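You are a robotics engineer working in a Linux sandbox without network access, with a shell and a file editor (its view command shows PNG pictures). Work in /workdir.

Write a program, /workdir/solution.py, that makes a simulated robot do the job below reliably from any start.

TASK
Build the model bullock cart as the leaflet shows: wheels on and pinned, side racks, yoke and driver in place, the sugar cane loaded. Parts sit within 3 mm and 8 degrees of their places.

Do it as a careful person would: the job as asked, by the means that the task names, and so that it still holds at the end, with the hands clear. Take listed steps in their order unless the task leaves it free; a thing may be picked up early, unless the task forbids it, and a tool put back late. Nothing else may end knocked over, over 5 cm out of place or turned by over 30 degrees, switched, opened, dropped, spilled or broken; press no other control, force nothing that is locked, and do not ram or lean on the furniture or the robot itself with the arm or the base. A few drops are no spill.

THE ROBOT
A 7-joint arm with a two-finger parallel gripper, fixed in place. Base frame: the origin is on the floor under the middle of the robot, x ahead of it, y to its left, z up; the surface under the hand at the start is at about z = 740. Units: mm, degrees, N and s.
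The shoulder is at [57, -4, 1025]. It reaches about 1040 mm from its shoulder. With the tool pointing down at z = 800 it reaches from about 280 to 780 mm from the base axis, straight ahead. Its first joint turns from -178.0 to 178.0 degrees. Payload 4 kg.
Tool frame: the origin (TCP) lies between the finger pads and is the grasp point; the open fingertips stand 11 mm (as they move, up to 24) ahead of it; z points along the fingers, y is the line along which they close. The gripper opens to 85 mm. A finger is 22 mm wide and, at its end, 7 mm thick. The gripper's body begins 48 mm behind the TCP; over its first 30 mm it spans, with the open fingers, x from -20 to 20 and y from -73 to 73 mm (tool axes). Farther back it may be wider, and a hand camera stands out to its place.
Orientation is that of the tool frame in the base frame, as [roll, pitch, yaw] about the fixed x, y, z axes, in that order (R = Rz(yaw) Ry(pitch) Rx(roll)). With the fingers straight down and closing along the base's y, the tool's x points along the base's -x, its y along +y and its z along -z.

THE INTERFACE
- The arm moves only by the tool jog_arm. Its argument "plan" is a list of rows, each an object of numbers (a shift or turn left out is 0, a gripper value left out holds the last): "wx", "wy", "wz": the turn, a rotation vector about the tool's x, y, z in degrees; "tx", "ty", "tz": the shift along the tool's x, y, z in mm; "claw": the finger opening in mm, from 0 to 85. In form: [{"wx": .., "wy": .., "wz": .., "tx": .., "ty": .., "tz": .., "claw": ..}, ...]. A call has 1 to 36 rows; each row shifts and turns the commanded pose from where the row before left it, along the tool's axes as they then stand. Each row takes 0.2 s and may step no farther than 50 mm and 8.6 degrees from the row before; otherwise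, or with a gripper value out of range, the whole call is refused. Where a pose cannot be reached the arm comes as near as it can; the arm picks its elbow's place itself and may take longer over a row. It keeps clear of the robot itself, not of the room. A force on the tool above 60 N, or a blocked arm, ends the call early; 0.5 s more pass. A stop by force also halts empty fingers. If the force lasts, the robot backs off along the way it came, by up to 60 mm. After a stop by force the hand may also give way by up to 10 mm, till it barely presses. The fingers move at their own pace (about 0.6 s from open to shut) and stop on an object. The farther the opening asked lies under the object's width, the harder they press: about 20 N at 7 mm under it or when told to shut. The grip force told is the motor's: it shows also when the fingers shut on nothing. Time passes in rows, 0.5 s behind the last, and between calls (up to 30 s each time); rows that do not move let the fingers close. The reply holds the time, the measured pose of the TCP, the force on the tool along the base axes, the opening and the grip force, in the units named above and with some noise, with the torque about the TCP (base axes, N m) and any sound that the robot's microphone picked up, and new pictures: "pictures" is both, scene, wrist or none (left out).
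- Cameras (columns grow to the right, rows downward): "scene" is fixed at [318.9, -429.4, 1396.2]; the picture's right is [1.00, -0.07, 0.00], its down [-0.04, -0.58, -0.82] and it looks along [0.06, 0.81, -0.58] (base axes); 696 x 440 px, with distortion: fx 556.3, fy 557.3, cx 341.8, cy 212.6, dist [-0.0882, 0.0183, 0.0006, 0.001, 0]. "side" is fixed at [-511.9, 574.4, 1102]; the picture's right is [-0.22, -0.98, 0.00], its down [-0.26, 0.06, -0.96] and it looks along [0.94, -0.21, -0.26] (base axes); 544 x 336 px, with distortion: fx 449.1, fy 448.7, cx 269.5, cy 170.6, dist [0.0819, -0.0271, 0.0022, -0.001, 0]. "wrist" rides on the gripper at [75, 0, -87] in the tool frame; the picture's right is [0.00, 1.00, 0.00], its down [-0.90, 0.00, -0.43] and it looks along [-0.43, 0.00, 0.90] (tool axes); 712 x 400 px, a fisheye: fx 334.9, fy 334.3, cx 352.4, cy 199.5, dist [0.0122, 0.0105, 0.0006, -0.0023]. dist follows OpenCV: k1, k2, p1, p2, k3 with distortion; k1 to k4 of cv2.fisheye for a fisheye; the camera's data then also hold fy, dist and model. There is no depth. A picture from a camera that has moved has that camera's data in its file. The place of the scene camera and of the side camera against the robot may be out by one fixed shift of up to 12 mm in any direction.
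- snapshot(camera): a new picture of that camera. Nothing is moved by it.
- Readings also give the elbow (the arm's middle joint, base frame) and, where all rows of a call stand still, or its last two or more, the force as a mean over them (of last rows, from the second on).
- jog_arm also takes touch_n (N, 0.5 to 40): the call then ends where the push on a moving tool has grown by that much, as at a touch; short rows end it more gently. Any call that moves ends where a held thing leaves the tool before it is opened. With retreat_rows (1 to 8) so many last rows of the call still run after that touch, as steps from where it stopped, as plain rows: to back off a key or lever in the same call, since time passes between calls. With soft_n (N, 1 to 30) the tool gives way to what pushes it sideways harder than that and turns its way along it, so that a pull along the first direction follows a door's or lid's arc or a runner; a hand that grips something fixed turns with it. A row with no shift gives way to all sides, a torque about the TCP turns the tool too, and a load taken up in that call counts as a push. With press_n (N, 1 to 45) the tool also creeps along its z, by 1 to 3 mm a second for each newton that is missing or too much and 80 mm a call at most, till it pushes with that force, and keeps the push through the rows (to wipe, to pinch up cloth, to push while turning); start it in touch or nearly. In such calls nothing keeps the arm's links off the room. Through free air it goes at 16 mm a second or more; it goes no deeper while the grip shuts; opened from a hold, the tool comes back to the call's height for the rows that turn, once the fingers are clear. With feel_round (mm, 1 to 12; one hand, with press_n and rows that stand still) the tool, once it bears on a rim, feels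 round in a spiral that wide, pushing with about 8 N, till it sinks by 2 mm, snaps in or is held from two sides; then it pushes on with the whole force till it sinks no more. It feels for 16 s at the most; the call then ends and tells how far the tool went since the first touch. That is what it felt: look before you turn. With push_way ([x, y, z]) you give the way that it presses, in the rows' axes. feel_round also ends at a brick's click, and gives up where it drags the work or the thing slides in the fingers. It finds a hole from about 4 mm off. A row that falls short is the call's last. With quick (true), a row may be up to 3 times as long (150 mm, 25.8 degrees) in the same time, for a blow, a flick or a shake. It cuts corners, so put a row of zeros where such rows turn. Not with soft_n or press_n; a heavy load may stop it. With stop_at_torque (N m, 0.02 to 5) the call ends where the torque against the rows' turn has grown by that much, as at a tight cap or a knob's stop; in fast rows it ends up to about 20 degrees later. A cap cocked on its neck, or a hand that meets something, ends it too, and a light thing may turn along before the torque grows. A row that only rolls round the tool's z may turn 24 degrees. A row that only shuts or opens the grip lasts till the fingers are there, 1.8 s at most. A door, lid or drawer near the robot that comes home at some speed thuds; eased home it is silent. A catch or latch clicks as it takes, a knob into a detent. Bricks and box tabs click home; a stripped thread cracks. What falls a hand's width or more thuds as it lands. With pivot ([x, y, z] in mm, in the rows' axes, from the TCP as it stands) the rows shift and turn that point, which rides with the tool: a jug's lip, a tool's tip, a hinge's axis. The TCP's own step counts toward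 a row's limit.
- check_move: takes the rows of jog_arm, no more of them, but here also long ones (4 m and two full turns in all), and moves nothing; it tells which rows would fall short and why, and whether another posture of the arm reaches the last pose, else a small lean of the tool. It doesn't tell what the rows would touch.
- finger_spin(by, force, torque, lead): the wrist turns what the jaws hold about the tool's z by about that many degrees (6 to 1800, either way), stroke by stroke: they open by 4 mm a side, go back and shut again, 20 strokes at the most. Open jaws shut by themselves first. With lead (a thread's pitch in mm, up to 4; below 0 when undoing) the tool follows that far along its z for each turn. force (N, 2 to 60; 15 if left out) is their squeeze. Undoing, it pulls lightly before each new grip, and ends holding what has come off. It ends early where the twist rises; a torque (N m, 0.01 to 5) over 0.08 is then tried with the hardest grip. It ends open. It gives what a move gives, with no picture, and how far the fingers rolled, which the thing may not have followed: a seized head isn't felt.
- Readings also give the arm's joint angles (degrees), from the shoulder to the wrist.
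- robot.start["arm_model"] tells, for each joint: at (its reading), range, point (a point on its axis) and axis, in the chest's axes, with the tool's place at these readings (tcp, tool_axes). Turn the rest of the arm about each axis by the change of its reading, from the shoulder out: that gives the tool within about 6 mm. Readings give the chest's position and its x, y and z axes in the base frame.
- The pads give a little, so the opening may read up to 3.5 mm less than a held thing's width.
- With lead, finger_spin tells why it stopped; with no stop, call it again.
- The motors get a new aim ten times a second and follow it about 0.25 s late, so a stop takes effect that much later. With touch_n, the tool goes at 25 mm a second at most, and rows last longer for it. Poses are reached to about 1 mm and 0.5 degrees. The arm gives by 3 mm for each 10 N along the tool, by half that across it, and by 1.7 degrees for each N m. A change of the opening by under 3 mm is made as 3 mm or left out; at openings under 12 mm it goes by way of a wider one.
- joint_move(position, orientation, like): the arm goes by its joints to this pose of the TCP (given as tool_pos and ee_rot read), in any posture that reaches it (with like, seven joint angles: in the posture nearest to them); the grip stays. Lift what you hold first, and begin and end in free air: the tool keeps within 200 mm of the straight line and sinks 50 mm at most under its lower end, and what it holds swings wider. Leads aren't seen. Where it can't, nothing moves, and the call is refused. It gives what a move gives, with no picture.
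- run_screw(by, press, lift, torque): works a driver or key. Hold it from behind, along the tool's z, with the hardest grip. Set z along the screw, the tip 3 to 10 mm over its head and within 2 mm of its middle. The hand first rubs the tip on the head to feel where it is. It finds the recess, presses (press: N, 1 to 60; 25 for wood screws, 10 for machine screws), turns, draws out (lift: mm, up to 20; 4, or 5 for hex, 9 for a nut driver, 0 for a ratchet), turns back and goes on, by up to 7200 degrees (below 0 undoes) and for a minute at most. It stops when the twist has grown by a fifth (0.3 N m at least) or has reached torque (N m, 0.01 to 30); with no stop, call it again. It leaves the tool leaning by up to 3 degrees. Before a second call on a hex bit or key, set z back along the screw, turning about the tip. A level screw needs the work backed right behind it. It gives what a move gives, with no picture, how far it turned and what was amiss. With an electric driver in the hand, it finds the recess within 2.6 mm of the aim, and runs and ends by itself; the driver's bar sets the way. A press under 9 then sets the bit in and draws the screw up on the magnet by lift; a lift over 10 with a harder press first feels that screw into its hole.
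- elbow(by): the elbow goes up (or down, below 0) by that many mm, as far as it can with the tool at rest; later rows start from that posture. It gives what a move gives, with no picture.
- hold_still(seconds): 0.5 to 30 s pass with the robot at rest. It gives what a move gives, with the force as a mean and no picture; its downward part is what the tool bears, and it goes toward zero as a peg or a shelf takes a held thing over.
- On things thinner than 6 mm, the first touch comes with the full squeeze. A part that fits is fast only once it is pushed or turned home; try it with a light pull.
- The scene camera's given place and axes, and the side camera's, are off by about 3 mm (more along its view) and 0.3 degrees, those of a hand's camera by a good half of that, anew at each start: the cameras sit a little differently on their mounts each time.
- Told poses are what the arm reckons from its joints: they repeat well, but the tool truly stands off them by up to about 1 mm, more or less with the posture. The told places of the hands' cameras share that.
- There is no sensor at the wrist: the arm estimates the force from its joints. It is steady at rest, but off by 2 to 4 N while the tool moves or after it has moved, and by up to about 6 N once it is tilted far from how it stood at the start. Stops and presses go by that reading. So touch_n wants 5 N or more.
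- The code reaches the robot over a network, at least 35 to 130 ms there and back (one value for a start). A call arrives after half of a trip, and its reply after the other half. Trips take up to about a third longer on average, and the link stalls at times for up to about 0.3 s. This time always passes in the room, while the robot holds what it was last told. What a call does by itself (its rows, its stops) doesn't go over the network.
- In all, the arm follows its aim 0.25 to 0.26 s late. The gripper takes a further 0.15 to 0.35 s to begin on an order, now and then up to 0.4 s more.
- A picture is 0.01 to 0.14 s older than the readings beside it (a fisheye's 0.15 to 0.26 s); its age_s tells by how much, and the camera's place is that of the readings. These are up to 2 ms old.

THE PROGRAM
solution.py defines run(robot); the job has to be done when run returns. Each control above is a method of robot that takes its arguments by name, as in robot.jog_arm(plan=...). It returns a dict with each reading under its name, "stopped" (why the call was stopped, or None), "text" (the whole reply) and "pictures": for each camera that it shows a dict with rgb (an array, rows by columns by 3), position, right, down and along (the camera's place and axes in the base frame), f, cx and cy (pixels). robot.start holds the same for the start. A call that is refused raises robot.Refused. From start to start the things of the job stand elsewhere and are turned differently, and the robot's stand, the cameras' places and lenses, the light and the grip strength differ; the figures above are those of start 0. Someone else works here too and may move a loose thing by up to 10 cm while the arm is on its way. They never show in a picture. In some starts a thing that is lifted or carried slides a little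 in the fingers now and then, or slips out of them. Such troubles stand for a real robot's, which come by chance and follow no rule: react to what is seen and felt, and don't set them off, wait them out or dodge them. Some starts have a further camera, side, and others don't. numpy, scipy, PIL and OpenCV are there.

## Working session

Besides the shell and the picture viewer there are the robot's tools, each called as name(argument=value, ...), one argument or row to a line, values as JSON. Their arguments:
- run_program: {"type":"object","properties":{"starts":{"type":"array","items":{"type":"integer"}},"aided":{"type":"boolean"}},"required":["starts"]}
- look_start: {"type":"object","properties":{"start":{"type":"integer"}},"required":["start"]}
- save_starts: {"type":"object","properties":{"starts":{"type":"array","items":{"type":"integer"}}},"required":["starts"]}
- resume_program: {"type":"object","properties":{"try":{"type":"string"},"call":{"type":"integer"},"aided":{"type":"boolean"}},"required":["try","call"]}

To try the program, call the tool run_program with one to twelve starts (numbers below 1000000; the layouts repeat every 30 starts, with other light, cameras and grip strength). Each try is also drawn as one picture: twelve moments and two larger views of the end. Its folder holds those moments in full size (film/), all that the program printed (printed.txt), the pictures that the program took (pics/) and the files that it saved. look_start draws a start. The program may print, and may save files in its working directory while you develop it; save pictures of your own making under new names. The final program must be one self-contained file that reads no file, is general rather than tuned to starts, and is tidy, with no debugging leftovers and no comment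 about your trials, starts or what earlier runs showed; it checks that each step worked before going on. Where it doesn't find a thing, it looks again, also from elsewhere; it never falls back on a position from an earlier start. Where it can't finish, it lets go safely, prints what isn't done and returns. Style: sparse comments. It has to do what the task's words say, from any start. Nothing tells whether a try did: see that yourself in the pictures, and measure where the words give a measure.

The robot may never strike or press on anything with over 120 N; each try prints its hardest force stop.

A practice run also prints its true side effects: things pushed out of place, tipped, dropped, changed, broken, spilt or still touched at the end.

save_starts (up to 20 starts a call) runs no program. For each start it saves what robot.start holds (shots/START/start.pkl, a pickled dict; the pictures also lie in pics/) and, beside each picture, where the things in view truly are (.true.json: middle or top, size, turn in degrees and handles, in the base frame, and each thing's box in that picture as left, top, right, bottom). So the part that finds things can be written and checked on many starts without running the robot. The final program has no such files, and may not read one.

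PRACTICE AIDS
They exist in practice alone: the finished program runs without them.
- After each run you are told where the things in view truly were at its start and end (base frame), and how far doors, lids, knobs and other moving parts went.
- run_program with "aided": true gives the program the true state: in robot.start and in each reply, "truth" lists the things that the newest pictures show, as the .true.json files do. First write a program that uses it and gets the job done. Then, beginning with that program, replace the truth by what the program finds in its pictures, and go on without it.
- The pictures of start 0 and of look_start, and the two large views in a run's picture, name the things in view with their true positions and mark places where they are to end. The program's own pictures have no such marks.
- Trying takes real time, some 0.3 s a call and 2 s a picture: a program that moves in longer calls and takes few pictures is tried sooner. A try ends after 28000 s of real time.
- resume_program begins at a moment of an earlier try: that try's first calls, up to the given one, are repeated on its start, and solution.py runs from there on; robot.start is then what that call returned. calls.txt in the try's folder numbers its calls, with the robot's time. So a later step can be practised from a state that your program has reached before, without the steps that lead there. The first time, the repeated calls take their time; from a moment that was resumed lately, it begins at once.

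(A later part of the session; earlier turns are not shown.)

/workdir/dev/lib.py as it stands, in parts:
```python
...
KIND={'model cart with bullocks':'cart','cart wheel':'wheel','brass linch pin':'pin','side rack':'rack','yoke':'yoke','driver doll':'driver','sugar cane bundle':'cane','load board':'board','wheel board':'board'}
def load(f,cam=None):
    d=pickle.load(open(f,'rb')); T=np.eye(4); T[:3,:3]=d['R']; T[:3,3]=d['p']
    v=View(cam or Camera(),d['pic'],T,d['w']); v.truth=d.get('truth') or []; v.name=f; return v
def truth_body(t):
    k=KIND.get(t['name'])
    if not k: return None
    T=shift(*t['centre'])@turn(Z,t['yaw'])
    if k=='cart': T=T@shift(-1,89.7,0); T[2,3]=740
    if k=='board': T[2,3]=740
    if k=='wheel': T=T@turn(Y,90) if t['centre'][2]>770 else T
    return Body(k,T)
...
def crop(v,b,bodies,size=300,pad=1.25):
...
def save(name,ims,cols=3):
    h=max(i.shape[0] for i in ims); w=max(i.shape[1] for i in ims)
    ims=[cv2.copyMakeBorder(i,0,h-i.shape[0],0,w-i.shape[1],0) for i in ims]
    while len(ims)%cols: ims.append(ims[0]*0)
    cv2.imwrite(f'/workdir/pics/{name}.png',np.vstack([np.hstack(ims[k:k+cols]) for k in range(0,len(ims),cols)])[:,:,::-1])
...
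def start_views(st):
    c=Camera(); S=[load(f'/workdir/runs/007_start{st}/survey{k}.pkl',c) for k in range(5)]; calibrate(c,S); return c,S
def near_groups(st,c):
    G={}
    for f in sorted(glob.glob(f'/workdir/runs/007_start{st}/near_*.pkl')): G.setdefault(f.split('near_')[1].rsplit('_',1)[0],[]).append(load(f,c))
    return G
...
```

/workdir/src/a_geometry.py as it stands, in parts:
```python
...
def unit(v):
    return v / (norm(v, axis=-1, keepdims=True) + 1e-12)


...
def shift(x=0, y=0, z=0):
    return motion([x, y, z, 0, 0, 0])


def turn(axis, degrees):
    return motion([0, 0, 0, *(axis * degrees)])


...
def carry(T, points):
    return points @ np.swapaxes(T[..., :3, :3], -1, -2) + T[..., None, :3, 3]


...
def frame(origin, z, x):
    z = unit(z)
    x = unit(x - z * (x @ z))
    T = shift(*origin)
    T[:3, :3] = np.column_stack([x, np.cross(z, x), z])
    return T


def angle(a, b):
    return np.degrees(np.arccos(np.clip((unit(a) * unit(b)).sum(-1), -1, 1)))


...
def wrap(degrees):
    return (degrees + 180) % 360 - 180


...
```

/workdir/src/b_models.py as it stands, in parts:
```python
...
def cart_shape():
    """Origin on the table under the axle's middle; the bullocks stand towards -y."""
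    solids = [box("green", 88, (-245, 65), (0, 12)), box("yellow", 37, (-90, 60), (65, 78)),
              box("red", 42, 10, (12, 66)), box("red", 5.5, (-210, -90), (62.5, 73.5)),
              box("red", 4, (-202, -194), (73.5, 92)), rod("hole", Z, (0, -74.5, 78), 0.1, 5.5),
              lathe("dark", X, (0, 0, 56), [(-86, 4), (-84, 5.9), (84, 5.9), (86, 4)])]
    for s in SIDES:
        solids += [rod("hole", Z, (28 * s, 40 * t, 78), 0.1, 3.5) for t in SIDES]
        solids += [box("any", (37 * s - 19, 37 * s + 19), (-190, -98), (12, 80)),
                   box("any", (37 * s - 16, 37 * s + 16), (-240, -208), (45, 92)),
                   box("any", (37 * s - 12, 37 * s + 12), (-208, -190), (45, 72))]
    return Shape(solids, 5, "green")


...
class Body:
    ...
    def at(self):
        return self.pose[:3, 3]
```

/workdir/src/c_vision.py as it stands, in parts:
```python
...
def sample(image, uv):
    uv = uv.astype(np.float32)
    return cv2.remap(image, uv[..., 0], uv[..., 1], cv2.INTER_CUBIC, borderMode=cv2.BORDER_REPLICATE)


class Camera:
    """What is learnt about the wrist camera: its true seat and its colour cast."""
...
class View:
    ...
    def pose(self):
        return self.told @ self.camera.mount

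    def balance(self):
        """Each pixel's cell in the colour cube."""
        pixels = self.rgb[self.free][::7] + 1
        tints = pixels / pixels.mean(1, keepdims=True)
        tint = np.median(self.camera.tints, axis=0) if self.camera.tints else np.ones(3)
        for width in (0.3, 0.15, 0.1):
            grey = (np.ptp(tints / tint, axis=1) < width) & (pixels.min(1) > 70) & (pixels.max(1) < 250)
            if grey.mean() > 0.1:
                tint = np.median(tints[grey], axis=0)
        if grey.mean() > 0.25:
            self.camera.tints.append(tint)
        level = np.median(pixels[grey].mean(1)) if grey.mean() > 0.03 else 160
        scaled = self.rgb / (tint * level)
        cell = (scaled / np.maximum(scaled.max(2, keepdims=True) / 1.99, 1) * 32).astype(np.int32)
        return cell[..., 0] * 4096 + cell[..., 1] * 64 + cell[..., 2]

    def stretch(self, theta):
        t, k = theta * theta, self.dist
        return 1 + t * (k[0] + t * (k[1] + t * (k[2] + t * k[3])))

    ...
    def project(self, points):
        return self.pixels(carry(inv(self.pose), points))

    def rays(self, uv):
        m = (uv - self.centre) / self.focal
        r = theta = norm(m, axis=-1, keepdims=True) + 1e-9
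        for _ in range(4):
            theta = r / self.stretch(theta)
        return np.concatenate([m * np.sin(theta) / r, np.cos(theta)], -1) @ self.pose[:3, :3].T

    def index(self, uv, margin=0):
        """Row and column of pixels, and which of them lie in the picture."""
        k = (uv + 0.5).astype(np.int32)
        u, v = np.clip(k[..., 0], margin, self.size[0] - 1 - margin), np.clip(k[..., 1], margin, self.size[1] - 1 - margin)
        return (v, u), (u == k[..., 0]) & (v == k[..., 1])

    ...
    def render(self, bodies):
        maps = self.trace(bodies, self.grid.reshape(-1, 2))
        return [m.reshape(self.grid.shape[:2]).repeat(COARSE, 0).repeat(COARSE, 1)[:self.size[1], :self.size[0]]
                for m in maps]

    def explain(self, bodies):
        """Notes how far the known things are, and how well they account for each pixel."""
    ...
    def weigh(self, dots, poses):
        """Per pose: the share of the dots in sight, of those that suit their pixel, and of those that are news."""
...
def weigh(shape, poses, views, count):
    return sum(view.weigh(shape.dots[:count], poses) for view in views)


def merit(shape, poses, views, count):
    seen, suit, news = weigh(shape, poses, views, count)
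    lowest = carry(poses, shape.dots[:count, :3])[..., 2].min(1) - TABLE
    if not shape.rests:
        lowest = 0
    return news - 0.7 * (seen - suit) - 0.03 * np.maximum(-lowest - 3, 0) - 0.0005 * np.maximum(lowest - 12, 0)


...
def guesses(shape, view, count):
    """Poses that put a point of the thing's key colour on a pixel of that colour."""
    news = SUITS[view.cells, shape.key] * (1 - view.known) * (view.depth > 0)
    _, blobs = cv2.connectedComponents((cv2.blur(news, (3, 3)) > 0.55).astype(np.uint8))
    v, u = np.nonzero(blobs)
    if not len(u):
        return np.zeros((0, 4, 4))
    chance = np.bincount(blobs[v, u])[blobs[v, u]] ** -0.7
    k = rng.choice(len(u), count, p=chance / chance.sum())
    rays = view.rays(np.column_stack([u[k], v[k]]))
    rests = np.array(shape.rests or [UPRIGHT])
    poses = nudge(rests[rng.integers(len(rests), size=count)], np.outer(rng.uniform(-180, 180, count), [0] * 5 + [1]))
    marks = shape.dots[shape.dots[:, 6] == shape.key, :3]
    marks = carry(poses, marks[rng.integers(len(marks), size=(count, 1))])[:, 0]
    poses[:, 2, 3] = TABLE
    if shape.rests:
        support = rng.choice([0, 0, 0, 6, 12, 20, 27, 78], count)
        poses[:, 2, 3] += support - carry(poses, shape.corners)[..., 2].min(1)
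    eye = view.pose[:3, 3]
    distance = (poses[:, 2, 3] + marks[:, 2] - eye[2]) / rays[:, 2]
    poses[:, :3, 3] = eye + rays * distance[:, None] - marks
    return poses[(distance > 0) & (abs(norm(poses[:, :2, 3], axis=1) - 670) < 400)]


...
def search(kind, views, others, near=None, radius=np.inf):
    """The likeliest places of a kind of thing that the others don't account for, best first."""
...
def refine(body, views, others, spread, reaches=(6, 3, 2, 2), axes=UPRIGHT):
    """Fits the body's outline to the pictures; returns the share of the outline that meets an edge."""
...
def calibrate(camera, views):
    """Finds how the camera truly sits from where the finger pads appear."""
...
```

```bash
cd /workdir && python - <<'E'
s=open('src/b_models.py').read()
s=s.replace('box("green", 88, (-245, 65), (0, 12)), box("yellow", 37, (-90, 60), (65, 78)),','box("green", 88, (-245.4, 65), (6, 11.8)), box("any", 88, (-245.4, 65), (0, 6)),\n              box("yellow", 37.2, (-90.3, 60.3), (64, 78)),')
s=s.replace('box("red", 42, 10, (12, 66)), box("red", 5.5, (-210, -90), (62.5, 73.5))','box("red", 41.5, 9.7, (12, 64.5)), box("red", 6, (-210.5, -90), (64, 73.6))')
s=s.replace('box("red", 4, (-202, -194), (73.5, 92))','box("red", 3.7, (-202, -194.5), (73.5, 91.5))').replace("[(-86, 4), (-84, 5.9), (84, 5.9), (86, 4)]","[(-85, 4), (-83, 5.85), (83, 5.85), (85, 4)]").replace("(0, 0, 56), [","(0, 0, 55.8), [").replace("40 * t, 78), 0.1","40.1 * t, 77.9), 0.15").replace("(0, -74.5, 78), 0.1","(0, -74.4, 77.9), 0.15")
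open('src/b_models.py','w').write(s)
E
cat > dev/t6.py <<'E'
exec(open('/workdir/dev/lib.py').read())
KN={'wheel':'wheel','pin':'pin','doll':'driver','yoke':'yoke','bundle':'cane','rack':'rack'}
ims={}; out=[]
for st in (2,4,6,10,21,28,12):
    c,S=start_views(st)
    for name,V in near_groups(st,c).items():
        kind=KN[name.split('_')[0]]
        T={tuple(t['centre']):t for v in V for t in v.truth if t['name'] in KIND}.values()
        mid=np.mean([v.tool[:3,3]+110*v.tool[:3,2] for v in V],0)
        t=min([t for t in T if KIND[t['name']]==kind],key=lambda t:norm(t['centre']-mid))
        others=[truth_body(o) for o in T if o is not t and KIND[o['name']] in('cart','board','rack','yoke','cane')]
        t0=time.time(); R=search(kind,V,others,np.array(t['centre']),60)
        if not R: print(st,name,'none'); continue
        b=Body(kind,R[0][0]); p0=b.at.copy(); q=refine(b,V,others,[5,5,5,10,10,10]); seen,suit,news=weigh(b.shape,b.pose[None],V,1200)[:,0]
        print(st,name,'merit %.2f seen %.2f suit %.2f news %.2f q %.2f'%(R[0][1],seen,suit/seen,news/seen,q),p0-t['centre'],b.at-t['centre'],'tilt %.1f'%angle(b.pose[:3,2],Z),t['tilt'],'%.1fs'%(time.time()-t0))
        ims.setdefault(kind,[]).append(crop(V[0],b,others,220)); out.append((st,name,kind,b.pose,[(o.kind,o.pose) for o in others],t,q))
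pickle.dump(out,open('dev/fits.pkl','wb'))
save('m',ims['wheel']+ims['pin']+ims['driver'],7); save('m2',ims['rack']+ims['yoke']+ims['cane'],7)
E
python dev/t6.py
```

```text
2 bundle_7 none
2 doll_4 none
2 pin_1 none
2 pin_2 none
2 rack_5 none
2 wheel_0 merit -16.24 seen 0.46 suit 0.49 news 0.34 q 0.22 [  56.99   36.93 -543.38] [  59.09   38.18 -542.42] tilt 91.0 11 0.4s
2 wheel_3 none
2 yoke_6 none
4 bundle_7 none
4 doll_4 none
4 pin_0 none
4 pin_1 none
4 rack_5 none
4 wheel_2 merit -16.24 seen 0.00 suit nan news nan q 0.00 [  69.64  -13.73 -549.79] [  69.64  -13.73 -549.79] tilt 80.2 1 0.3s
4 wheel_3 none
4 yoke_6 none
6 bundle_5 none
6 doll_7 none
6 pin_0 none
6 pin_1 merit -19.70 seen 0.18 suit 1.00 news 1.00 q 0.00 [ -53.27  -19.59 -671.62] [ -53.27  -19.59 -671.62] tilt 9.7 0 0.4s
6 rack_4 none
6 wheel_2 merit -16.06 seen 0.00 suit nan news nan q 0.00 [  30.2   -32.91 -574.05] [  30.2   -32.91 -574.05] tilt 1.4 1 0.3s
6 wheel_3 none
6 yoke_6 merit -15.95 seen 0.00 suit nan news nan q 0.00 [  12.37   36.23 -561.76] [  12.37   36.23 -561.76] tilt 2.2 0 0.3s
10 bundle_7 merit -15.61 seen 0.00 suit nan news nan q 0.00 [  -4.17   14.14 -547.82] [  -4.17   14.14 -547.82] tilt 1.7 0 0.3s
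10 doll_5 merit -17.33 seen 0.42 suit 0.18 news 0.18 q 0.07 [  50.15  -46.4  -576.51] [  50.56  -48.75 -576.39] tilt 25.0 0 0.5s
10 pin_0 none
10 pin_3 merit -18.25 seen 0.24 suit 0.61 news 0.61 q 0.00 [  38.25   -3.56 -613.52] [  38.25   -3.56 -613.52] tilt 172.3 0 0.5s
10 rack_4 none
10 wheel_1 merit -15.83 seen 0.00 suit nan news nan q 0.00 [  15.55   -6.11 -566.32] [  15.55   -6.11 -566.32] tilt 2.2 1 0.3s
10 wheel_2 merit -15.85 seen 0.61 suit 0.18 news 0.15 q 0.18 [  -6.35  -21.39 -496.4 ] [  -6.63  -20.84 -496.39] tilt 103.2 102 0.6s
10 yoke_6 merit -16.11 seen 0.00 suit nan news nan q 0.00 [  22.71   46.86 -564.57] [  22.71   46.86 -564.57] tilt 86.7 0 0.2s
21 bundle_5 none
21 doll_7 none
21 pin_0 none
21 pin_1 none
21 rack_4 none
21 wheel_2 merit -16.08 seen 0.09 suit 0.27 news 0.20 q 0.36 [ -26.07   49.62 -507.42] [ -27.06   50.49 -507.16] tilt 92.3 90 0.6s
21 wheel_3 merit -16.13 seen 0.62 suit 0.32 news 0.28 q 0.12 [ -25.92  -55.9  -509.13] [ -28.41  -56.34 -509.36] tilt 109.8 98 0.5s
21 yoke_6 merit -15.78 seen 0.00 suit nan news nan q 0.00 [ -25.64   13.92 -556.01] [ -25.64   13.92 -556.01] tilt 3.2 0 0.3s
28 bundle_6 none
28 doll_7 none
28 pin_0 none
28 pin_2 none
28 rack_4 none
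28 wheel_1 none
28 wheel_3 merit -15.88 seen 0.17 suit 0.60 news 0.56 q 0.16 [ -10.48   32.65 -503.29] [ -10.64   32.71 -503.3 ] tilt 81.3 90 0.6s
28 yoke_5 merit -16.32 seen 0.00 suit nan news nan q 0.00 [  41.33  -28.25 -571.09] [  41.33  -28.25 -571.09] tilt 92.0 0 0.2s
12 bundle_7 none
12 doll_4 merit -17.69 seen 0.55 suit 0.17 news 0.15 q 0.25 [  20.27  -31.15 -585.12] [  19.57  -28.59 -585.23] tilt 11.2 0 0.5s
12 pin_0 none
12 pin_3 none
12 rack_5 none
12 wheel_1 merit -15.99 seen 0.00 suit nan news nan q 0.00 [  30.94  -74.53 -541.18] [  30.94  -74.53 -541.18] tilt 82.3 1 0.4s
12 wheel_2 none
12 yoke_6 none/workdir/dev/t6.py:15: RuntimeWarning: invalid value encountered in scalar divide
  print(st,name,'merit %.2f seen %.2f suit %.2f news %.2f q %.2f'%(R[0][1],seen,suit/seen,news/seen,q),p0-t['centre'],b.at-t['centre'],'tilt %.1f'%angle(b.pose[:3,2],Z),t['tilt'],'%.1fs'%(time.time()-t0))
Traceback (most recent call last):
  File "/workdir/dev/t6.py", line 18, in <module>
    save('m',ims['wheel']+ims['pin']+ims['driver'],7); save('m2',ims['rack']+ims['yoke']+ims['cane'],7)
                                                                 ~~~^^^^^^^^
KeyError: 'rack'
```

View /workdir/pics/m.png

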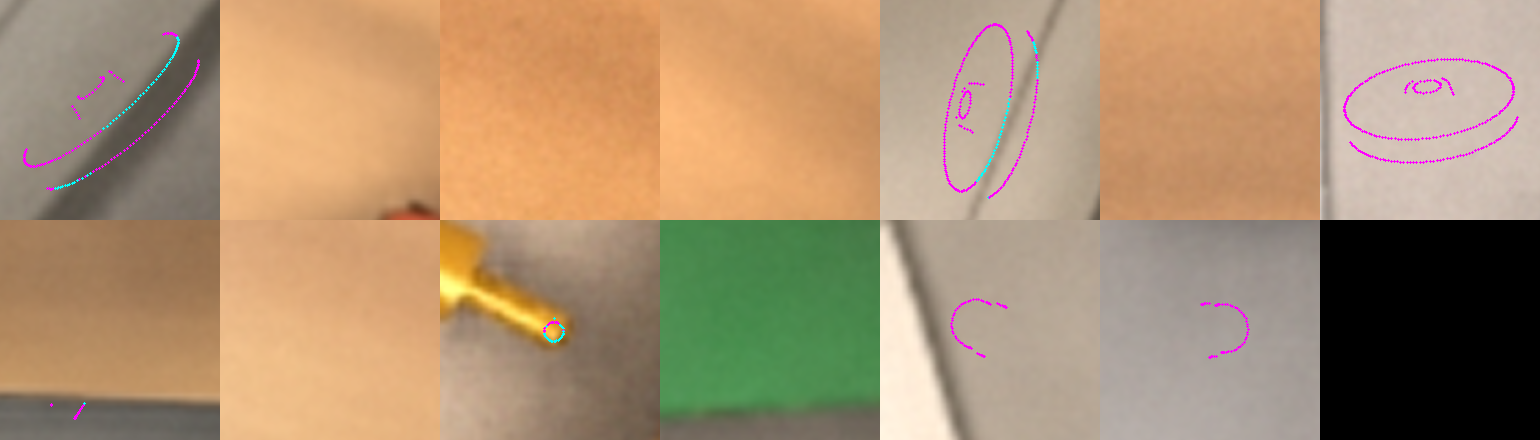

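View /workdir/pics/m2.png

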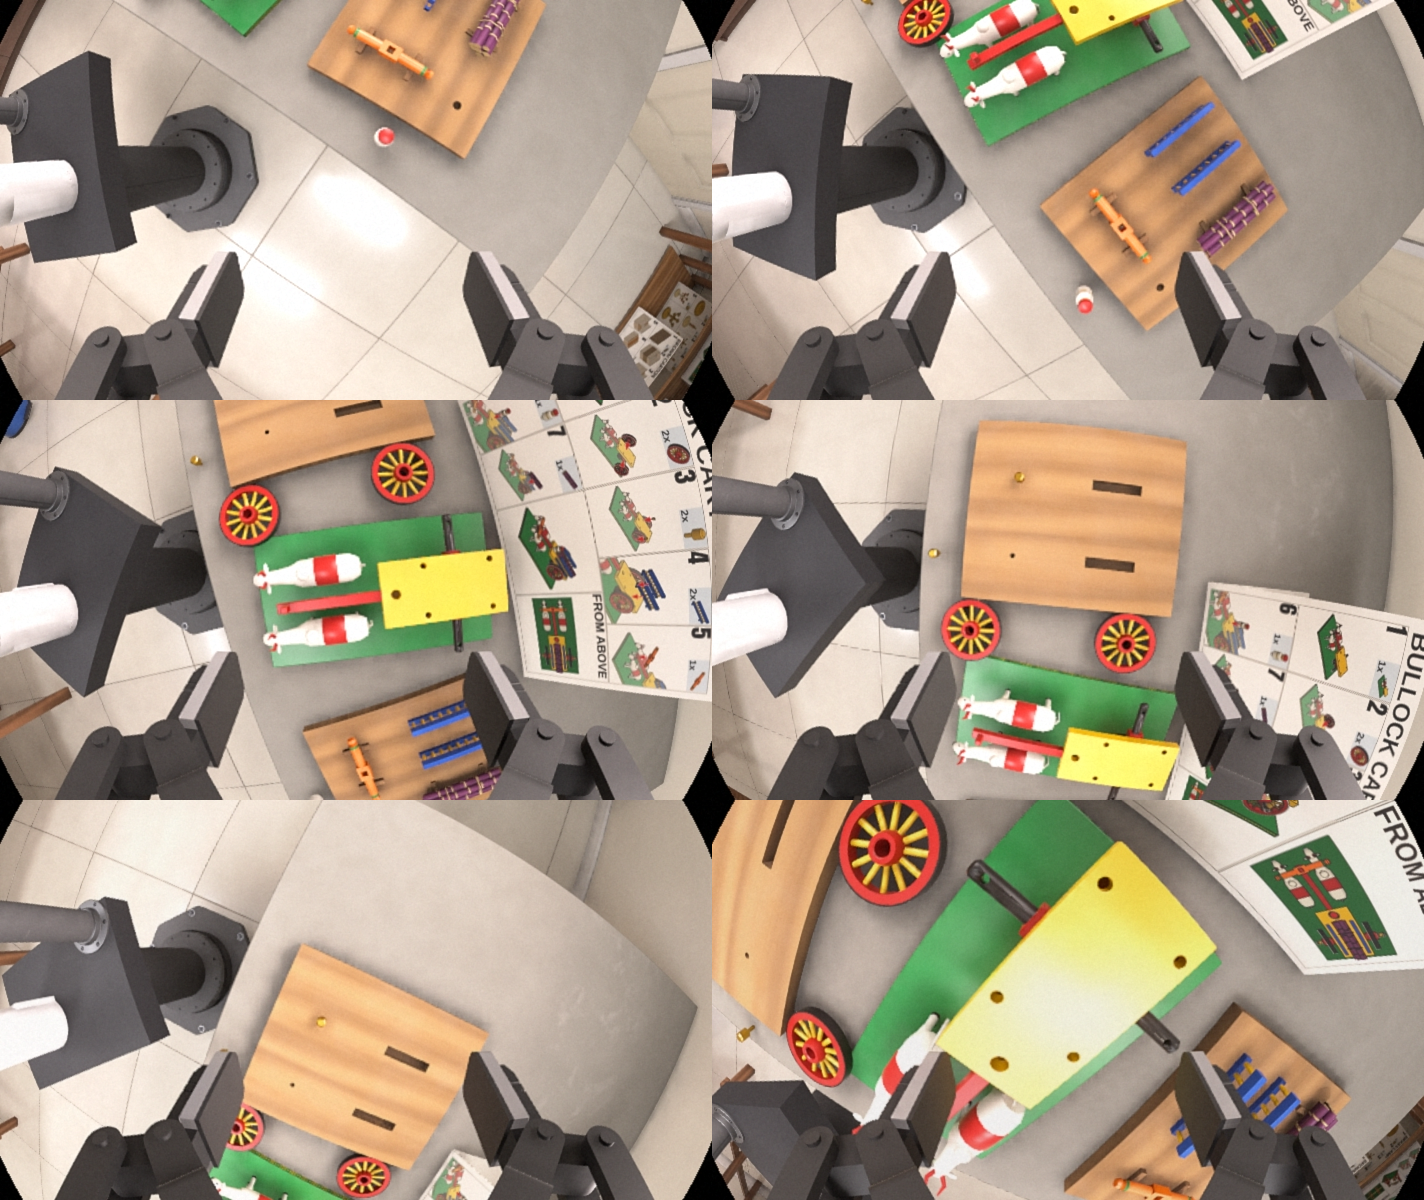

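```bash
cd /workdir && python - <<'E'
s=open('src/c_vision.py').read()
s=s.replace("""    poses[:, 2, 3] = TABLE
    if shape.rests:
        support = rng.choice([0, 0, 0, 6, 12, 20, 27, 78], count)
        poses[:, 2, 3] += support - carry(poses, shape.corners)[..., 2].min(1)
""","""    support = rng.choice([0, 0, 0, 6, 12, 20, 27, 78], count) if shape.rests else 0
    poses[:, 2, 3] = TABLE + support - (poses[:, 2, :3] @ shape.corners.T).min(1)
""")
open('src/c_vision.py','w').write(s)
E
python dev/t6.py
```

```text
2 bundle_7 merit 0.40 seen 0.60 suit 0.77 news 0.77 q 0.76 [-0.88 -2.58 -6.16] [ 0.06 -0.74 -3.18] tilt 2.0 0 0.3s
2 doll_4 merit 0.10 seen 0.62 suit 0.55 news 0.49 q 0.73 [-0.14  2.24 -1.51] [-0.01  0.41 -3.69] tilt 0.4 0 0.4s
2 pin_1 merit 0.08 seen 0.47 suit 0.52 news 0.45 q 0.67 [0.8  0.48 0.37] [ 2.21 -0.27 -4.55] tilt 7.1 0 0.5s
2 pin_2 merit 0.28 seen 0.57 suit 0.69 news 0.69 q 0.73 [-0.11  0.93 -0.21] [-0.12  0.77 -1.33] tilt 2.6 0 0.4s
2 rack_5 merit 0.42 seen 0.47 suit 0.94 news 0.94 q 0.92 [ 2.98 -3.98  1.08] [ 1.63 -3.35  7.29] tilt 165.4 0 0.4s
2 wheel_0 merit 0.32 seen 0.52 suit 0.79 news 0.74 q 0.83 [-0.01  1.28 -0.61] [-0.23  0.61  0.06] tilt 89.6 11 0.4s
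2 wheel_3 merit 0.21 seen 0.57 suit 0.70 news 0.56 q 0.58 [ 1.53  1.03 -0.74] [ 0.03  1.17 -1.42] tilt 89.7 11 0.5s
2 yoke_6 merit 0.00 seen 0.00 suit nan news nan q 0.00 [ 39.46 -36.63 -28.18] [ 39.46 -36.63 -28.18] tilt 5.5 0 0.4s
4 bundle_7 merit 0.41 seen 0.60 suit 0.78 news 0.78 q 0.71 [-2.33 -3.38 -1.54] [ 0.65 -1.79 -1.54] tilt 0.4 0 0.3s
4 doll_4 merit 0.37 seen 0.69 suit 0.78 news 0.70 q 0.73 [ 3.82 -2.97 -1.91] [ 0.58 -2.88  1.09] tilt 90.7 90 0.6s
4 pin_0 merit 0.10 seen 0.52 suit 0.55 news 0.49 q 0.65 [ 1.75  0.35 -0.26] [ 1.03 -0.32 -1.26] tilt 4.2 0 0.5s
4 pin_1 merit 0.20 seen 0.61 suit 0.61 news 0.61 q 0.74 [-4.84 -3.4   5.85] [-4.74 -2.09  5.44] tilt 162.3 90 0.5s
4 rack_5 merit 0.45 seen 0.43 suit 0.96 news 0.96 q 0.78 [ 3.43 -4.79  2.92] [ 6.81 -4.03  0.65] tilt 162.2 0 0.4s
4 wheel_2 merit 0.21 seen 0.52 suit 0.66 news 0.62 q 0.51 [ 0.88 -0.93 -1.91] [ 0.62  0.3  -0.91] tilt 89.8 1 0.5s
4 wheel_3 merit 0.21 seen 0.56 suit 0.71 news 0.57 q 0.44 [ 1.32  0.46 -1.54] [ 0.87  0.08 -0.81] tilt 89.5 11 0.6s
4 yoke_6 merit 0.00 seen 0.04 suit 0.69 news 0.37 q 0.00 [ 24.13 -33.58 -27.66] [ 24.13 -33.58 -27.66] tilt 92.8 0 0.4s
6 bundle_5 merit 0.41 seen 0.60 suit 0.80 news 0.80 q 0.81 [-0.67 -2.15 -0.81] [ 0.95  0.87 -1.85] tilt 5.9 0 0.4s
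6 doll_7 merit 0.32 seen 0.72 suit 0.68 news 0.66 q 0.09 [-27.03 -44.24   8.83] [-26.74 -43.96   9.3 ] tilt 82.0 90 0.6s
6 pin_0 merit 0.37 seen 0.76 suit 0.69 news 0.69 q 0.53 [-0.09  0.54 -0.94] [-0.4   0.87  0.34] tilt 77.3 90 0.3s
6 pin_1 merit 0.11 seen 0.49 suit 0.52 news 0.48 q 0.60 [ 0.39 -0.34 -1.15] [ 1.34 -1.39 -3.16] tilt 12.0 0 0.5s
6 rack_4 merit 0.42 seen 0.52 suit 0.82 news 0.82 q 0.74 [ 2.19 -0.84  8.44] [-1.03  2.54 18.71] tilt 177.1 0 0.4s
6 wheel_2 merit 0.17 seen 0.48 suit 0.62 news 0.56 q 0.51 [ 1.14 -0.23 -3.23] [-0.88  0.76  2.55] tilt 89.1 1 0.5s
6 wheel_3 merit 0.19 seen 0.52 suit 0.72 news 0.56 q 0.82 [ 0.33  0.6  -1.81] [ 0.46  0.83 -3.1 ] tilt 89.5 11 0.6s
6 yoke_6 merit 0.01 seen 0.09 suit 0.65 news 0.37 q 0.00 [  4.14   1.36 -27.01] [  4.14   1.36 -27.01] tilt 98.6 0 0.4s
10 bundle_7 merit 0.44 seen 0.61 suit 0.81 news 0.81 q 0.80 [  1.09  -2.22 -12.59] [ 0.85 -0.03 -2.87] tilt 7.2 0 0.4s
10 doll_5 merit 0.27 seen 0.72 suit 0.64 news 0.62 q 0.12 [-22.98 -56.48 -20.81] [-22.99 -56.77 -24.32] tilt 85.0 0 0.7s
10 pin_0 merit 0.10 seen 0.51 suit 0.54 news 0.48 q 0.57 [ 1.15  1.29 -1.4 ] [ 1.44  1.51 -2.79] tilt 6.3 0 0.6s
10 pin_3 merit 0.26 seen 0.53 suit 0.69 news 0.69 q 0.70 [ 0.48 -0.63 -2.56] [ 0.02 -0.34 -2.72] tilt 2.8 0 0.4s
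10 rack_4 merit 0.46 seen 0.50 suit 0.94 news 0.94 q 0.51 [ 5.68 -5.05  4.44] [ 4.59 -4.34  7.03] tilt 160.4 0 0.5s
10 wheel_1 merit 0.16 seen 0.48 suit 0.61 news 0.57 q 0.48 [-0.94 -0.12  1.21] [-1.73  0.87  2.23] tilt 90.3 1 0.6s
10 wheel_2 merit 0.49 seen 0.72 suit 0.86 news 0.75 q 0.72 [-1.01  0.27 -2.31] [-0.46  0.11 -2.57] tilt 12.7 102 0.5s
10 yoke_6 merit 0.00 seen 0.00 suit nan news nan q 0.00 [ 53.   -28.49 -27.13] [ 53.   -28.49 -27.13] tilt 3.0 0 0.4s
21 bundle_5 merit 0.42 seen 0.62 suit 0.79 news 0.79 q 0.77 [ 11.     7.64 -10.57] [  9.18   4.7  -11.84] tilt 9.9 0 0.4s
21 doll_7 merit 0.16 seen 0.71 suit 0.65 news 0.46 q 0.10 [-40.48 -38.86 -16.32] [-38.46 -37.4  -14.33] tilt 102.2 0 0.6s
21 pin_0 merit 0.18 seen 0.42 suit 0.65 news 0.60 q 0.59 [ 1.12 -0.07 -3.53] [ 1.56 -0.43 -7.38] tilt 6.0 0 0.6s
21 pin_1 merit 0.29 seen 0.57 suit 0.70 news 0.70 q 0.72 [-0.6  -0.01 -0.25] [-1.19 -0.1   0.06] tilt 2.5 0 0.6s
21 rack_4 merit 0.43 seen 0.47 suit 0.95 news 0.95 q 0.75 [3.78 0.38 3.74] [ 2.8  -1.43  3.61] tilt 166.1 0 0.4s
21 wheel_2 merit 0.26 seen 0.74 suit 0.64 news 0.63 q 0.63 [ 0.5   2.33 -2.53] [ 1.04  1.69 -4.27] tilt 1.3 90 0.4s
21 wheel_3 merit 0.52 seen 0.75 suit 0.84 news 0.78 q 0.52 [ 0.17  0.99 -1.67] [ 0.67  1.08 -1.13] tilt 4.8 98 0.5s
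21 yoke_6 merit 0.00 seen 0.01 suit 0.64 news 0.53 q 0.00 [ 63.84 -11.44 -27.2 ] [ 63.84 -11.44 -27.2 ] tilt 5.2 0 0.3s
28 bundle_6 merit 0.44 seen 0.61 suit 0.82 news 0.82 q 0.79 [  5.49  -3.11 -10.92] [ 3.63 -1.37 -6.  ] tilt 1.6 0 0.4s
28 doll_7 merit 0.09 seen 0.61 suit 0.50 news 0.46 q 0.68 [ 0.61 -1.67 -1.6 ] [ 1.   -0.95 -2.48] tilt 2.4 0 0.4s
28 pin_0 merit 0.13 seen 0.37 suit 0.57 news 0.55 q 0.50 [ 1.34  1.34 -2.84] [ 0.61 -0.23 -3.34] tilt 154.2 0 0.6s
28 pin_2 merit 0.32 seen 0.57 suit 0.73 news 0.73 q 0.67 [ 0.28 -0.47 -2.19] [ 0.01 -0.46 -2.26] tilt 2.8 0 0.6s
28 rack_4 merit 0.42 seen 0.49 suit 0.90 news 0.90 q 0.42 [ 5.49 -4.92 -4.63] [ 3.77 -4.58 -0.66] tilt 13.9 0 0.4s
28 wheel_1 merit 0.25 seen 0.53 suit 0.70 news 0.67 q 0.84 [ 1.37 -0.65 -4.08] [ 0.23 -0.54 -2.15] tilt 89.4 1 0.7s
28 wheel_3 merit 0.41 seen 0.75 suit 0.75 news 0.74 q 0.79 [-0.29  0.69 -2.37] [ 0.73  0.43 -3.86] tilt 0.7 90 0.6s
28 yoke_5 merit 0.00 seen 0.00 suit nan news nan q 0.00 [ -8.99  55.98 -27.4 ] [ -8.99  55.98 -27.4 ] tilt 1.7 0 0.4s
12 bundle_7 merit 0.43 seen 0.61 suit 0.81 news 0.81 q 0.78 [  7.99   3.25 -12.67] [ 1.83  0.8  -2.28] tilt 2.5 0 0.5s
12 doll_4 merit 0.13 seen 0.59 suit 0.55 news 0.51 q 0.77 [ 0.47  0.34 -2.43] [-0.75  0.44 -1.79] tilt 0.7 0 0.5s
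12 pin_0 merit 0.09 seen 0.53 suit 0.54 news 0.49 q 0.74 [-0.44  1.04 -0.56] [-1.28  0.45 -0.81] tilt 2.9 0 0.6s
12 pin_3 merit 0.31 seen 0.57 suit 0.71 news 0.71 q 0.76 [ 1.93 -0.12  0.97] [-0.52  0.35  9.26] tilt 172.8 0 0.6s
12 rack_5 merit 0.43 seen 0.48 suit 0.93 news 0.93 q 0.91 [ 1.8  -1.5   6.08] [ 1.04 -1.06  8.58] tilt 170.7 0 0.5s
12 wheel_1 merit 0.20 seen 0.50 suit 0.65 news 0.61 q 0.86 [ 0.44 -0.04 -3.41] [-0.99 -0.01 -0.93] tilt 90.2 1 0.5s
12 wheel_2 merit 0.54 seen 0.84 suit 0.79 news 0.72 q 0.62 [ 0.9   1.77 -2.09] [-1.51 -0.5   0.36] tilt 90.2 11 0.7s
12 yoke_6 merit 0.01 seen 0.02 suit 0.63 news 0.54 q 0.00 [-25.98 -12.01 -26.8 ] [-25.98 -12.01 -26.8 ] tilt 2.5 0 0.4s/workdir/dev/t6.py:15: RuntimeWarning: invalid value encountered in scalar divide
  print(st,name,'merit %.2f seen %.2f suit %.2f news %.2f q %.2f'%(R[0][1],seen,suit/seen,news/seen,q),p0-t['centre'],b.at-t['centre'],'tilt %.1f'%angle(b.pose[:3,2],Z),t['tilt'],'%.1fs'%(time.time()-t0))
```

```bash
cd /workdir && cat > dev/t7.py <<'E'
exec(open('/workdir/dev/lib.py').read())
fits=pickle.load(open('dev/fits.pkl','rb')); acc={}
cube=np.stack(np.meshgrid(*[(np.arange(64)+.5)/32]*3,indexing='ij'),-1).astype(np.float32); HSV=cv2.cvtColor(cube.reshape(64,-1,3),cv2.COLOR_RGB2HSV).reshape(-1,3)
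for st in (2,4,6,10,21,28,12):
    c,S=start_views(st); G=near_groups(st,c)
    for v in [v for V in G.values() for v in V[:2]]+[load(f'runs/007_start{st}/cal{k}.pkl',c) for k in range(3)]+S[1:4]:
        B=[]
        for t in v.truth:
            b=truth_body(t)
            if not b: continue
            if b.kind=='wheel':
                f=[f for f in fits if f[0]==st and f[5]['centre']==t['centre']]
                if not f: continue
                b.pose=f[0][3]
            elif t['tilt']>5: continue
            B.append(b)
        d,col=v.render(B)
        for b in B:
            d1,c1=v.render([b]); own=(d1==d)&np.isfinite(d)&v.free
            for k in np.unique(c1[own]):
                if k==0: continue
                m=cv2.erode((own&(c1==k)).astype(np.uint8),np.ones((7,7) if b.kind in('cart','board') else (5,5),np.uint8))>0
                x=v.cells[m]
                if len(x): acc.setdefault((b.kind,list(PALETTE)[k]),[]).append(rng.choice(x,min(len(x),300)))
        x=v.cells[np.isinf(d)&(HSV[v.cells,1]<.3)]; acc.setdefault(('bg','table'),[]).append(rng.choice(x,300))
for k in sorted(acc):
    x=np.concatenate(acc[k]); h=HSV[x].copy(); h[:,0]=wrap(h[:,0]); q=np.percentile(h,[3,15,50,85,97],axis=0)
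    print('%-16s'%' '.join(k),'H',q[:,0].round(0),'S',q[:,1],'V',q[:,2],'suit %.2f'%SUITS[x,COLOUR[k[1]]].mean())
pickle.dump(acc,open('dev/colours.pkl','wb'))
E
python dev/t7.py; cat > dev/t8.py <<'E'
exec(open('/workdir/dev/lib.py').read())
c=Camera(); V=[load(f,c) for f in sorted(glob.glob('runs/004_start0/[pw]*.pkl'))]; calibrate(c,V); best={}
for v in V:
    for t in v.truth:
        b=truth_body(t)
        if not b or b.kind in('cart','board'): continue
        uv=v.project(b.at[None])[0]
        if 60<uv[0]<650 and 40<uv[1]<250: best.setdefault(b.kind,[]).append((norm(b.at-v.pose[:3,3]),v,b))
ims=[]
for k in ('rack','yoke','driver','cane','pin'):
    for d,v,b in sorted(best[k],key=lambda x:x[0])[:2]: ims.append(crop(v,b,[],330))
save('m',ims,5)
E
python dev/t8.py
```

```text
bg table         H [-150. -120.    0.   60.  180.] S [0.   0.   0.02 0.08 0.14] V [0.3  0.64 0.98 1.27 1.42] suit 0.73
board dark       H [ 0.  0.  0. 60. 60.] S [0.   0.   0.   0.13 0.13] V [0.23 0.25 0.3  0.3  0.3 ] suit 1.00
board wood       H [25. 28. 30. 32. 35.] S [0.34 0.37 0.4  0.42 0.46] V [0.55 0.92 1.14 1.27 1.33] suit 0.99
cane dark        H [ 0.  0.  0. 60. 60.] S [0.   0.   0.1  0.16 0.24] V [0.23 0.3  0.33 0.36 0.47] suit 1.00
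cane hole        H [-150. -150. -120. -120. -120.] S [0.03 0.05 0.06 0.06 0.08] V [0.98 0.98 1.02 1.16 1.2 ] suit 0.00
cane purple      H [-60. -52. -44.   0.  34.] S [0.16 0.25 0.37 0.44 0.49] V [0.39 0.52 0.77 0.95 1.2 ] suit 0.77
cart dark        H [-120. -120.    0.   60.  140.] S [0.   0.   0.07 0.18 0.38] V [0.23 0.3  0.42 0.61 0.8 ] suit 0.86
cart green       H [114. 127. 135. 139. 145.] S [0.3  0.41 0.49 0.55 0.59] V [0.64 0.8  0.95 1.05 1.17] suit 0.99
cart hole        H [26. 34. 39. 44. 60.] S [0.47 0.63 0.92 0.98 0.98] V [0.33 0.58 0.7  0.92 1.36] suit 0.80
cart red         H [ -7.  -3.   0. 105. 120.] S [0.29 0.43 0.57 0.71 0.78] V [0.14 0.55 1.27 1.39 1.45] suit 0.67
cart yellow      H [47. 56. 65. 75. 86.] S [0.19 0.3  0.47 0.63 0.94] V [1.2  1.34 1.45 1.52 1.55] suit 0.73
driver dark      H [-60.   0.   0.  60.  60.] S [0.   0.   0.1  0.17 0.24] V [0.17 0.3  0.33 0.39 0.52] suit 1.00
driver hole      H [-150. -150. -120. -120. -120.] S [0.05 0.05 0.06 0.06 0.06] V [0.98 0.98 1.02 1.17 1.17] suit 0.00
driver red       H [-12.  -3.   0.   2.  15.] S [0.11 0.38 0.57 0.68 0.78] V [0.92 1.11 1.27 1.39 1.48] suit 0.80
driver skin      H [ 9. 24. 27. 30. 34.] S [0.05 0.26 0.48 0.53 0.57] V [0.86 0.96 1.11 1.27 1.3 ] suit 0.85
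driver white     H [-160. -150.    0.   60.  180.] S [0.   0.02 0.06 0.12 0.24] V [0.8  1.05 1.3  1.45 1.58] suit 0.81
pin brass        H [31. 34. 41. 44. 56.] S [0.18 0.55 0.75 0.88 0.98] V [0.64 0.7  0.8  0.98 1.36] suit 0.74
pin cap          H [-150.   42.   47.   66.  120.] S [0.05 0.24 0.65 0.74 0.77] V [0.95 1.05 1.3  1.42 1.52] suit 0.70
pin dark         H [-20.   0.   0.  60.  60.] S [0.   0.   0.1  0.16 0.24] V [0.23 0.3  0.33 0.36 0.49] suit 1.00
pin hole         H [-150. -150. -120. -120. -120.] S [0.03 0.05 0.06 0.06 0.08] V [0.98 0.98 1.02 1.17 1.17] suit 0.00
rack blue        H [-139. -138. -136. -131. -120.] S [0.31 0.51 0.64 0.69 0.71] V [0.58 0.8  1.23 1.48 1.58] suit 0.97
rack dark        H [-30.   0.   0.  60.  60.] S [0.   0.   0.1  0.16 0.24] V [0.23 0.3  0.33 0.36 0.48] suit 1.00
rack hole        H [-150. -150. -120. -120. -120.] S [0.03 0.05 0.06 0.06 0.08] V [0.98 0.98 1.02 1.14 1.17] suit 0.00
wheel dark       H [-150. -120.    0.   36.   90.] S [0.   0.   0.08 0.22 0.52] V [0.17 0.27 0.39 0.7  1.05] suit 0.81
wheel hole       H [-10.   0.   0.   6.  10.] S [0.25 0.63 0.81 0.94 0.96] V [0.08 0.14 0.36 0.61 1.08] suit 0.94
wheel red        H [-5. -2.  2.  7. 15.] S [0.34 0.54 0.69 0.79 0.86] V [0.52 0.73 1.02 1.33 1.39] suit 0.92
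yoke dark        H [-40.   0.   0.  60.  60.] S [0.   0.   0.1  0.16 0.24] V [0.27 0.3  0.33 0.36 0.48] suit 1.00
yoke green       H [ 34.  55. 112. 132. 138.] S [0.2  0.29 0.38 0.46 0.54] V [0.67 0.86 1.08 1.2  1.3 ] suit 0.57
yoke hole        H [14. 17. 20. 22. 26.] S [0.41 0.52 0.82 0.97 0.98] V [0.42 0.52 0.7  0.89 1.11] suit 0.80
yoke orange      H [23. 26. 31. 42. 77.] S [0.09 0.27 0.49 0.75 0.9 ] V [1.02 1.2  1.33 1.39 1.52] suit 0.36
```

View /workdir/pics/m.png

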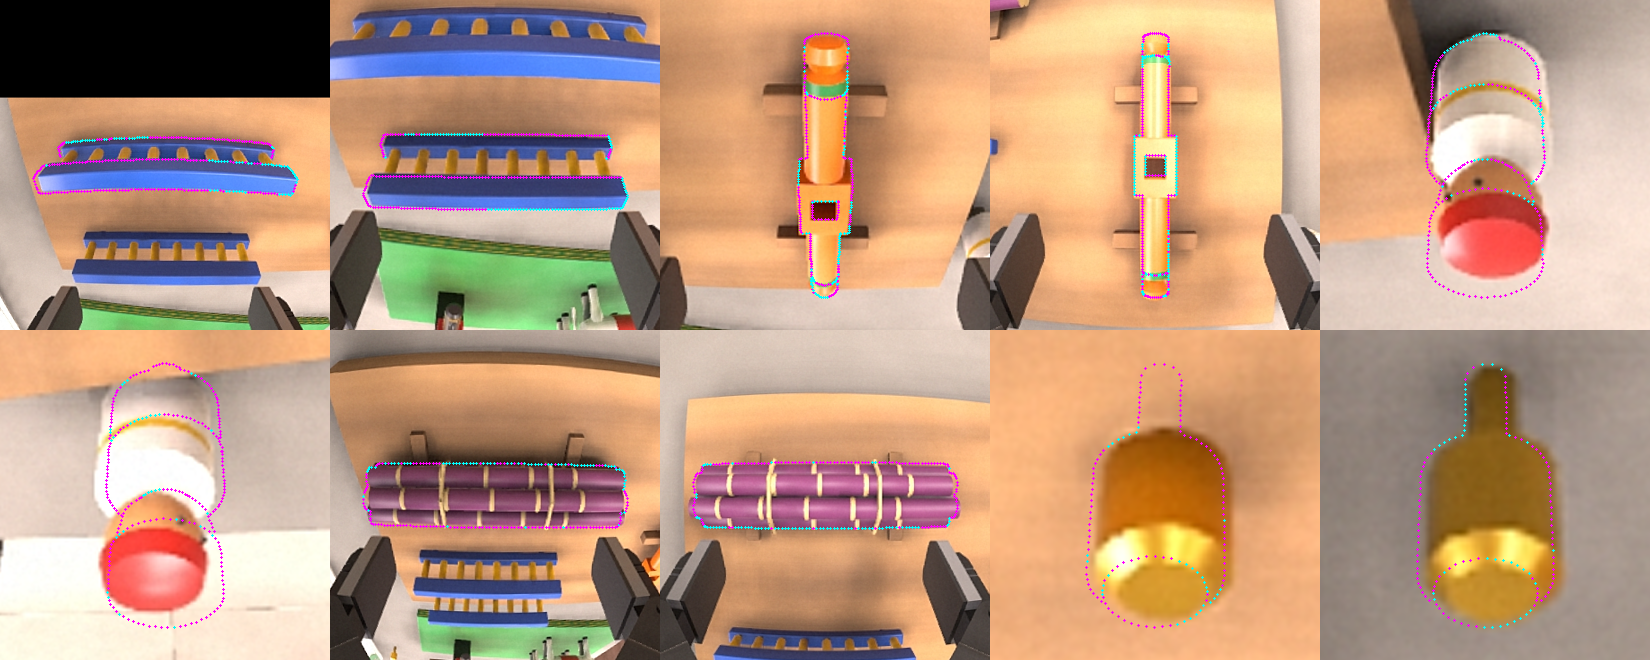

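```bash
cd /workdir && python - <<'E'
s=open('src/c_vision.py').read()
a=s.index("    def balance"); b=s.index("    def stretch")
s=s[:a]+'''    def balance(self):
        """Each pixel's cell in the colour cube."""
        value = self.rgb.mean(2) + 1
        tints = self.rgb / value[..., None]
        tint = np.median(self.camera.tints, axis=0) if self.camera.tints else np.ones(3, np.float32)
        for width in (0.3, 0.15, 0.1):
            grey = self.free & (np.ptp(tints / tint, axis=2) < width) & (value > 75)
            clean = grey & (self.rgb.max(2) < 250)
            if clean.mean() > 0.08:
                tint = np.median(tints[clean][::9], axis=0)
        if clean.mean() > 0.2:
            self.camera.tints.append(tint)
        usual = np.median(value[grey]) if grey.mean() > 0.03 else 160
        total, count = (cv2.blur(a.astype(np.float32), (121, 121)) for a in (value * grey, grey))
        scaled = np.minimum(self.rgb / tint, 255 / tint.max()) / ((total + 0.2 * usual) / (count + 0.2))[..., None]
        cell = (scaled / np.maximum(scaled.max(2, keepdims=True) / 1.99, 1) * 32).astype(np.int32)
        return cell[..., 0] * 4096 + cell[..., 1] * 64 + cell[..., 2]

'''+s[b:]
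open('src/c_vision.py','w').write(s)
E
cat >> dev/lib.py <<'E'
def rect(v,T,xr,yr,sc,step=10):
    A,B=np.meshgrid(np.arange(xr[0],xr[1],1/sc),np.arange(yr[1],yr[0],-1/sc))
    im=np.clip(sample(v.rgb,v.project(carry(T,np.stack([A,B,0*A],-1).reshape(-1,3))).reshape(*A.shape,2)),0,255).astype(np.uint8)
    for x in range(int(np.ceil(xr[0]/step))*step,int(xr[1])+1,step):
        u=int(round((x-xr[0])*sc)); im[::4,u:u+1]=(0,255,255); cv2.putText(im,str(x),(u+1,10),0,.35,(0,0,0),1)
    for y in range(int(np.ceil(yr[0]/step))*step,int(yr[1])+1,step):
        w=int(round((yr[1]-y)*sc)); im[w:w+1,::4]=(0,255,255); cv2.putText(im,str(y),(1,w-1),0,.35,(0,0,0),1)
    return im
E
cat > dev/t8.py <<'E'
exec(open('/workdir/dev/lib.py').read())
ims=[]
c,S=start_views(6); V=near_groups(6,c)['doll_7']; t=[t for t in V[0].truth if 'doll' in t['name']][0]; print(t)
for a in range(0,360,15):
    pass
R=[]
for a in range(0,360,10):
    p=shift(*t['centre'])@turn(Z,a)@turn(Y,90)
    for v in V: v.explain([])
    R.append((merit(SHAPES['driver'],p[None],V,800)[0],a,p))
b=Body('driver',max(R,key=lambda r:r[0])[2]); print(refine(b,V,[],[3,3,3,5,5,9]),b.at-t['centre'])
for v in V[:2]:
    ax=b.pose[:3,2]; n=v.pose[:3,3]-b.at; n=unit(n-ax*(n@ax)); ims.append(rect(v,frame(b.at-29.5*ax,n,np.cross(ax,n)),(-18,18),(-5,65),8,5))
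c=Camera(); V=[load(f,c) for f in sorted(glob.glob('runs/004_start0/[pw]*.pkl'))]; calibrate(c,V)
best=[]
for v in V:
    for t in v.truth:
        if t['name']=='yoke':
            b=truth_body(t); best.append((angle(v.pose[:3,3]-b.at,Z),v,b))
_,v,b=min(best,key=lambda x:x[0]); refine(b,[v],[],[3,3,.3,.1,.1,3]); ims.append(rect(v,b.pose@turn(Z,90),(-15,15),(-5,65),8,5))
for f in ('runs/006_start0/yoke_d.pkl',):
    v=load(f,c); t=[t for t in v.truth if t['name']=='yoke'][0]; b=truth_body(t); refine(b,[v],[],[3,3,.3,.1,.1,3]); ims.append(rect(v,b.pose@turn(Z,90),(-15,15),(-65,5),8,5));ims.append(rect(v,b.pose@turn(Z,90),(-15,15),(-5,65),8,5))
save('m',ims,5)
import json
print([t for f in glob.glob('shots/21/pics/*.json') if 'true' in f for t in json.load(open(f))['things'] if t['name'] not in KIND][:3])
E
python dev/t8.py
```

```text
{'name': 'driver doll', 'centre': [509.0, 92.0, 751.0], 'size': [23.0, 23.0, 59.0], 'yaw': 151.0, 'tilt': 90, 'foot_top_z': [737.0, 765.0]}
0.7056560468390637 [0.61 0.32 0.2 ]
[]
```

View /workdir/pics/m.png

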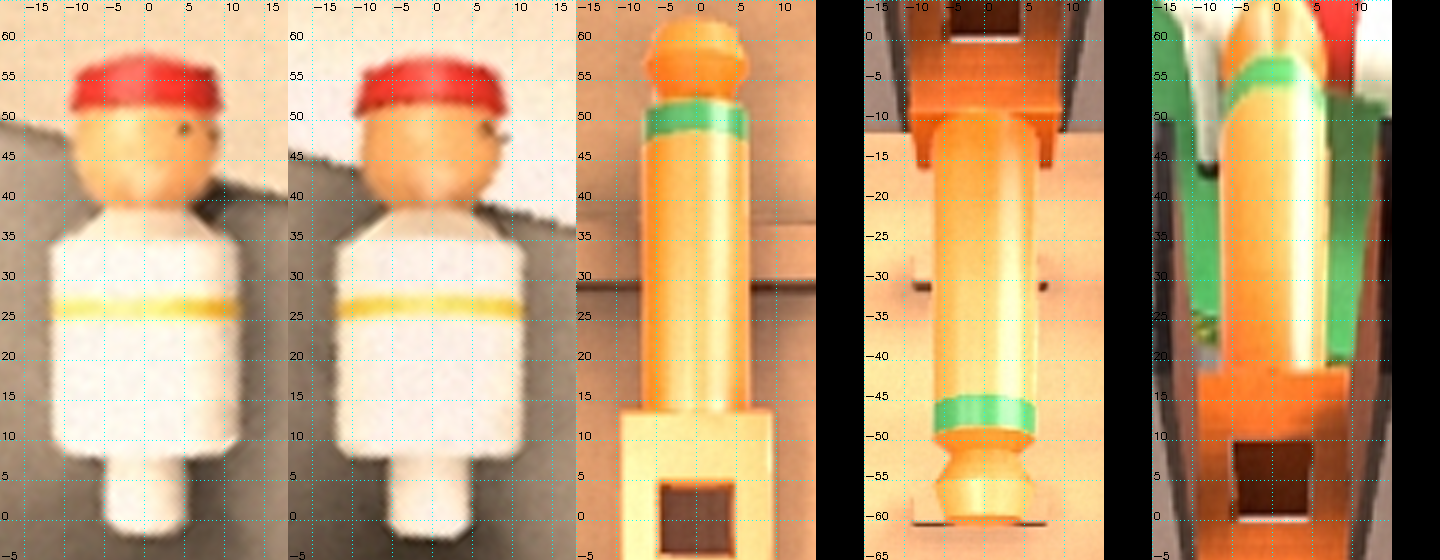

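```bash
cd /workdir && cat > dev/t9.py <<'E'
exec(open('/workdir/dev/lib.py').read())
c,S=start_views(4); v=S[2]
P=[]
for uv in ((521,468-400),):
    r=v.rays(np.array(uv,float)); P.append(v.pose[:3,3]+r*(741-v.pose[2,3])/r[2])
for v1,uv in ((S[1],(1298-712,129)),):
    r=v1.rays(np.array(uv,float)); P.append(v1.pose[:3,3]+r*(741-v1.pose[2,3])/r[2])
print(P,norm(P[1]-P[0]))
T=frame((P[0]+P[1])/2,Z,P[1]-P[0]); T[2,3]=740
L=T@turn(X,-27)@turn(X,90)
save('m',[rect(v,L,(-230,230),(-10,310),1.6,20) for v in (S[2],S[1])],2)
E
python dev/t9.py
```

```text
[array([492.02, 675.54, 741.  ]), array([836.14, 433.27, 741.  ])] 420.8407209334694
```

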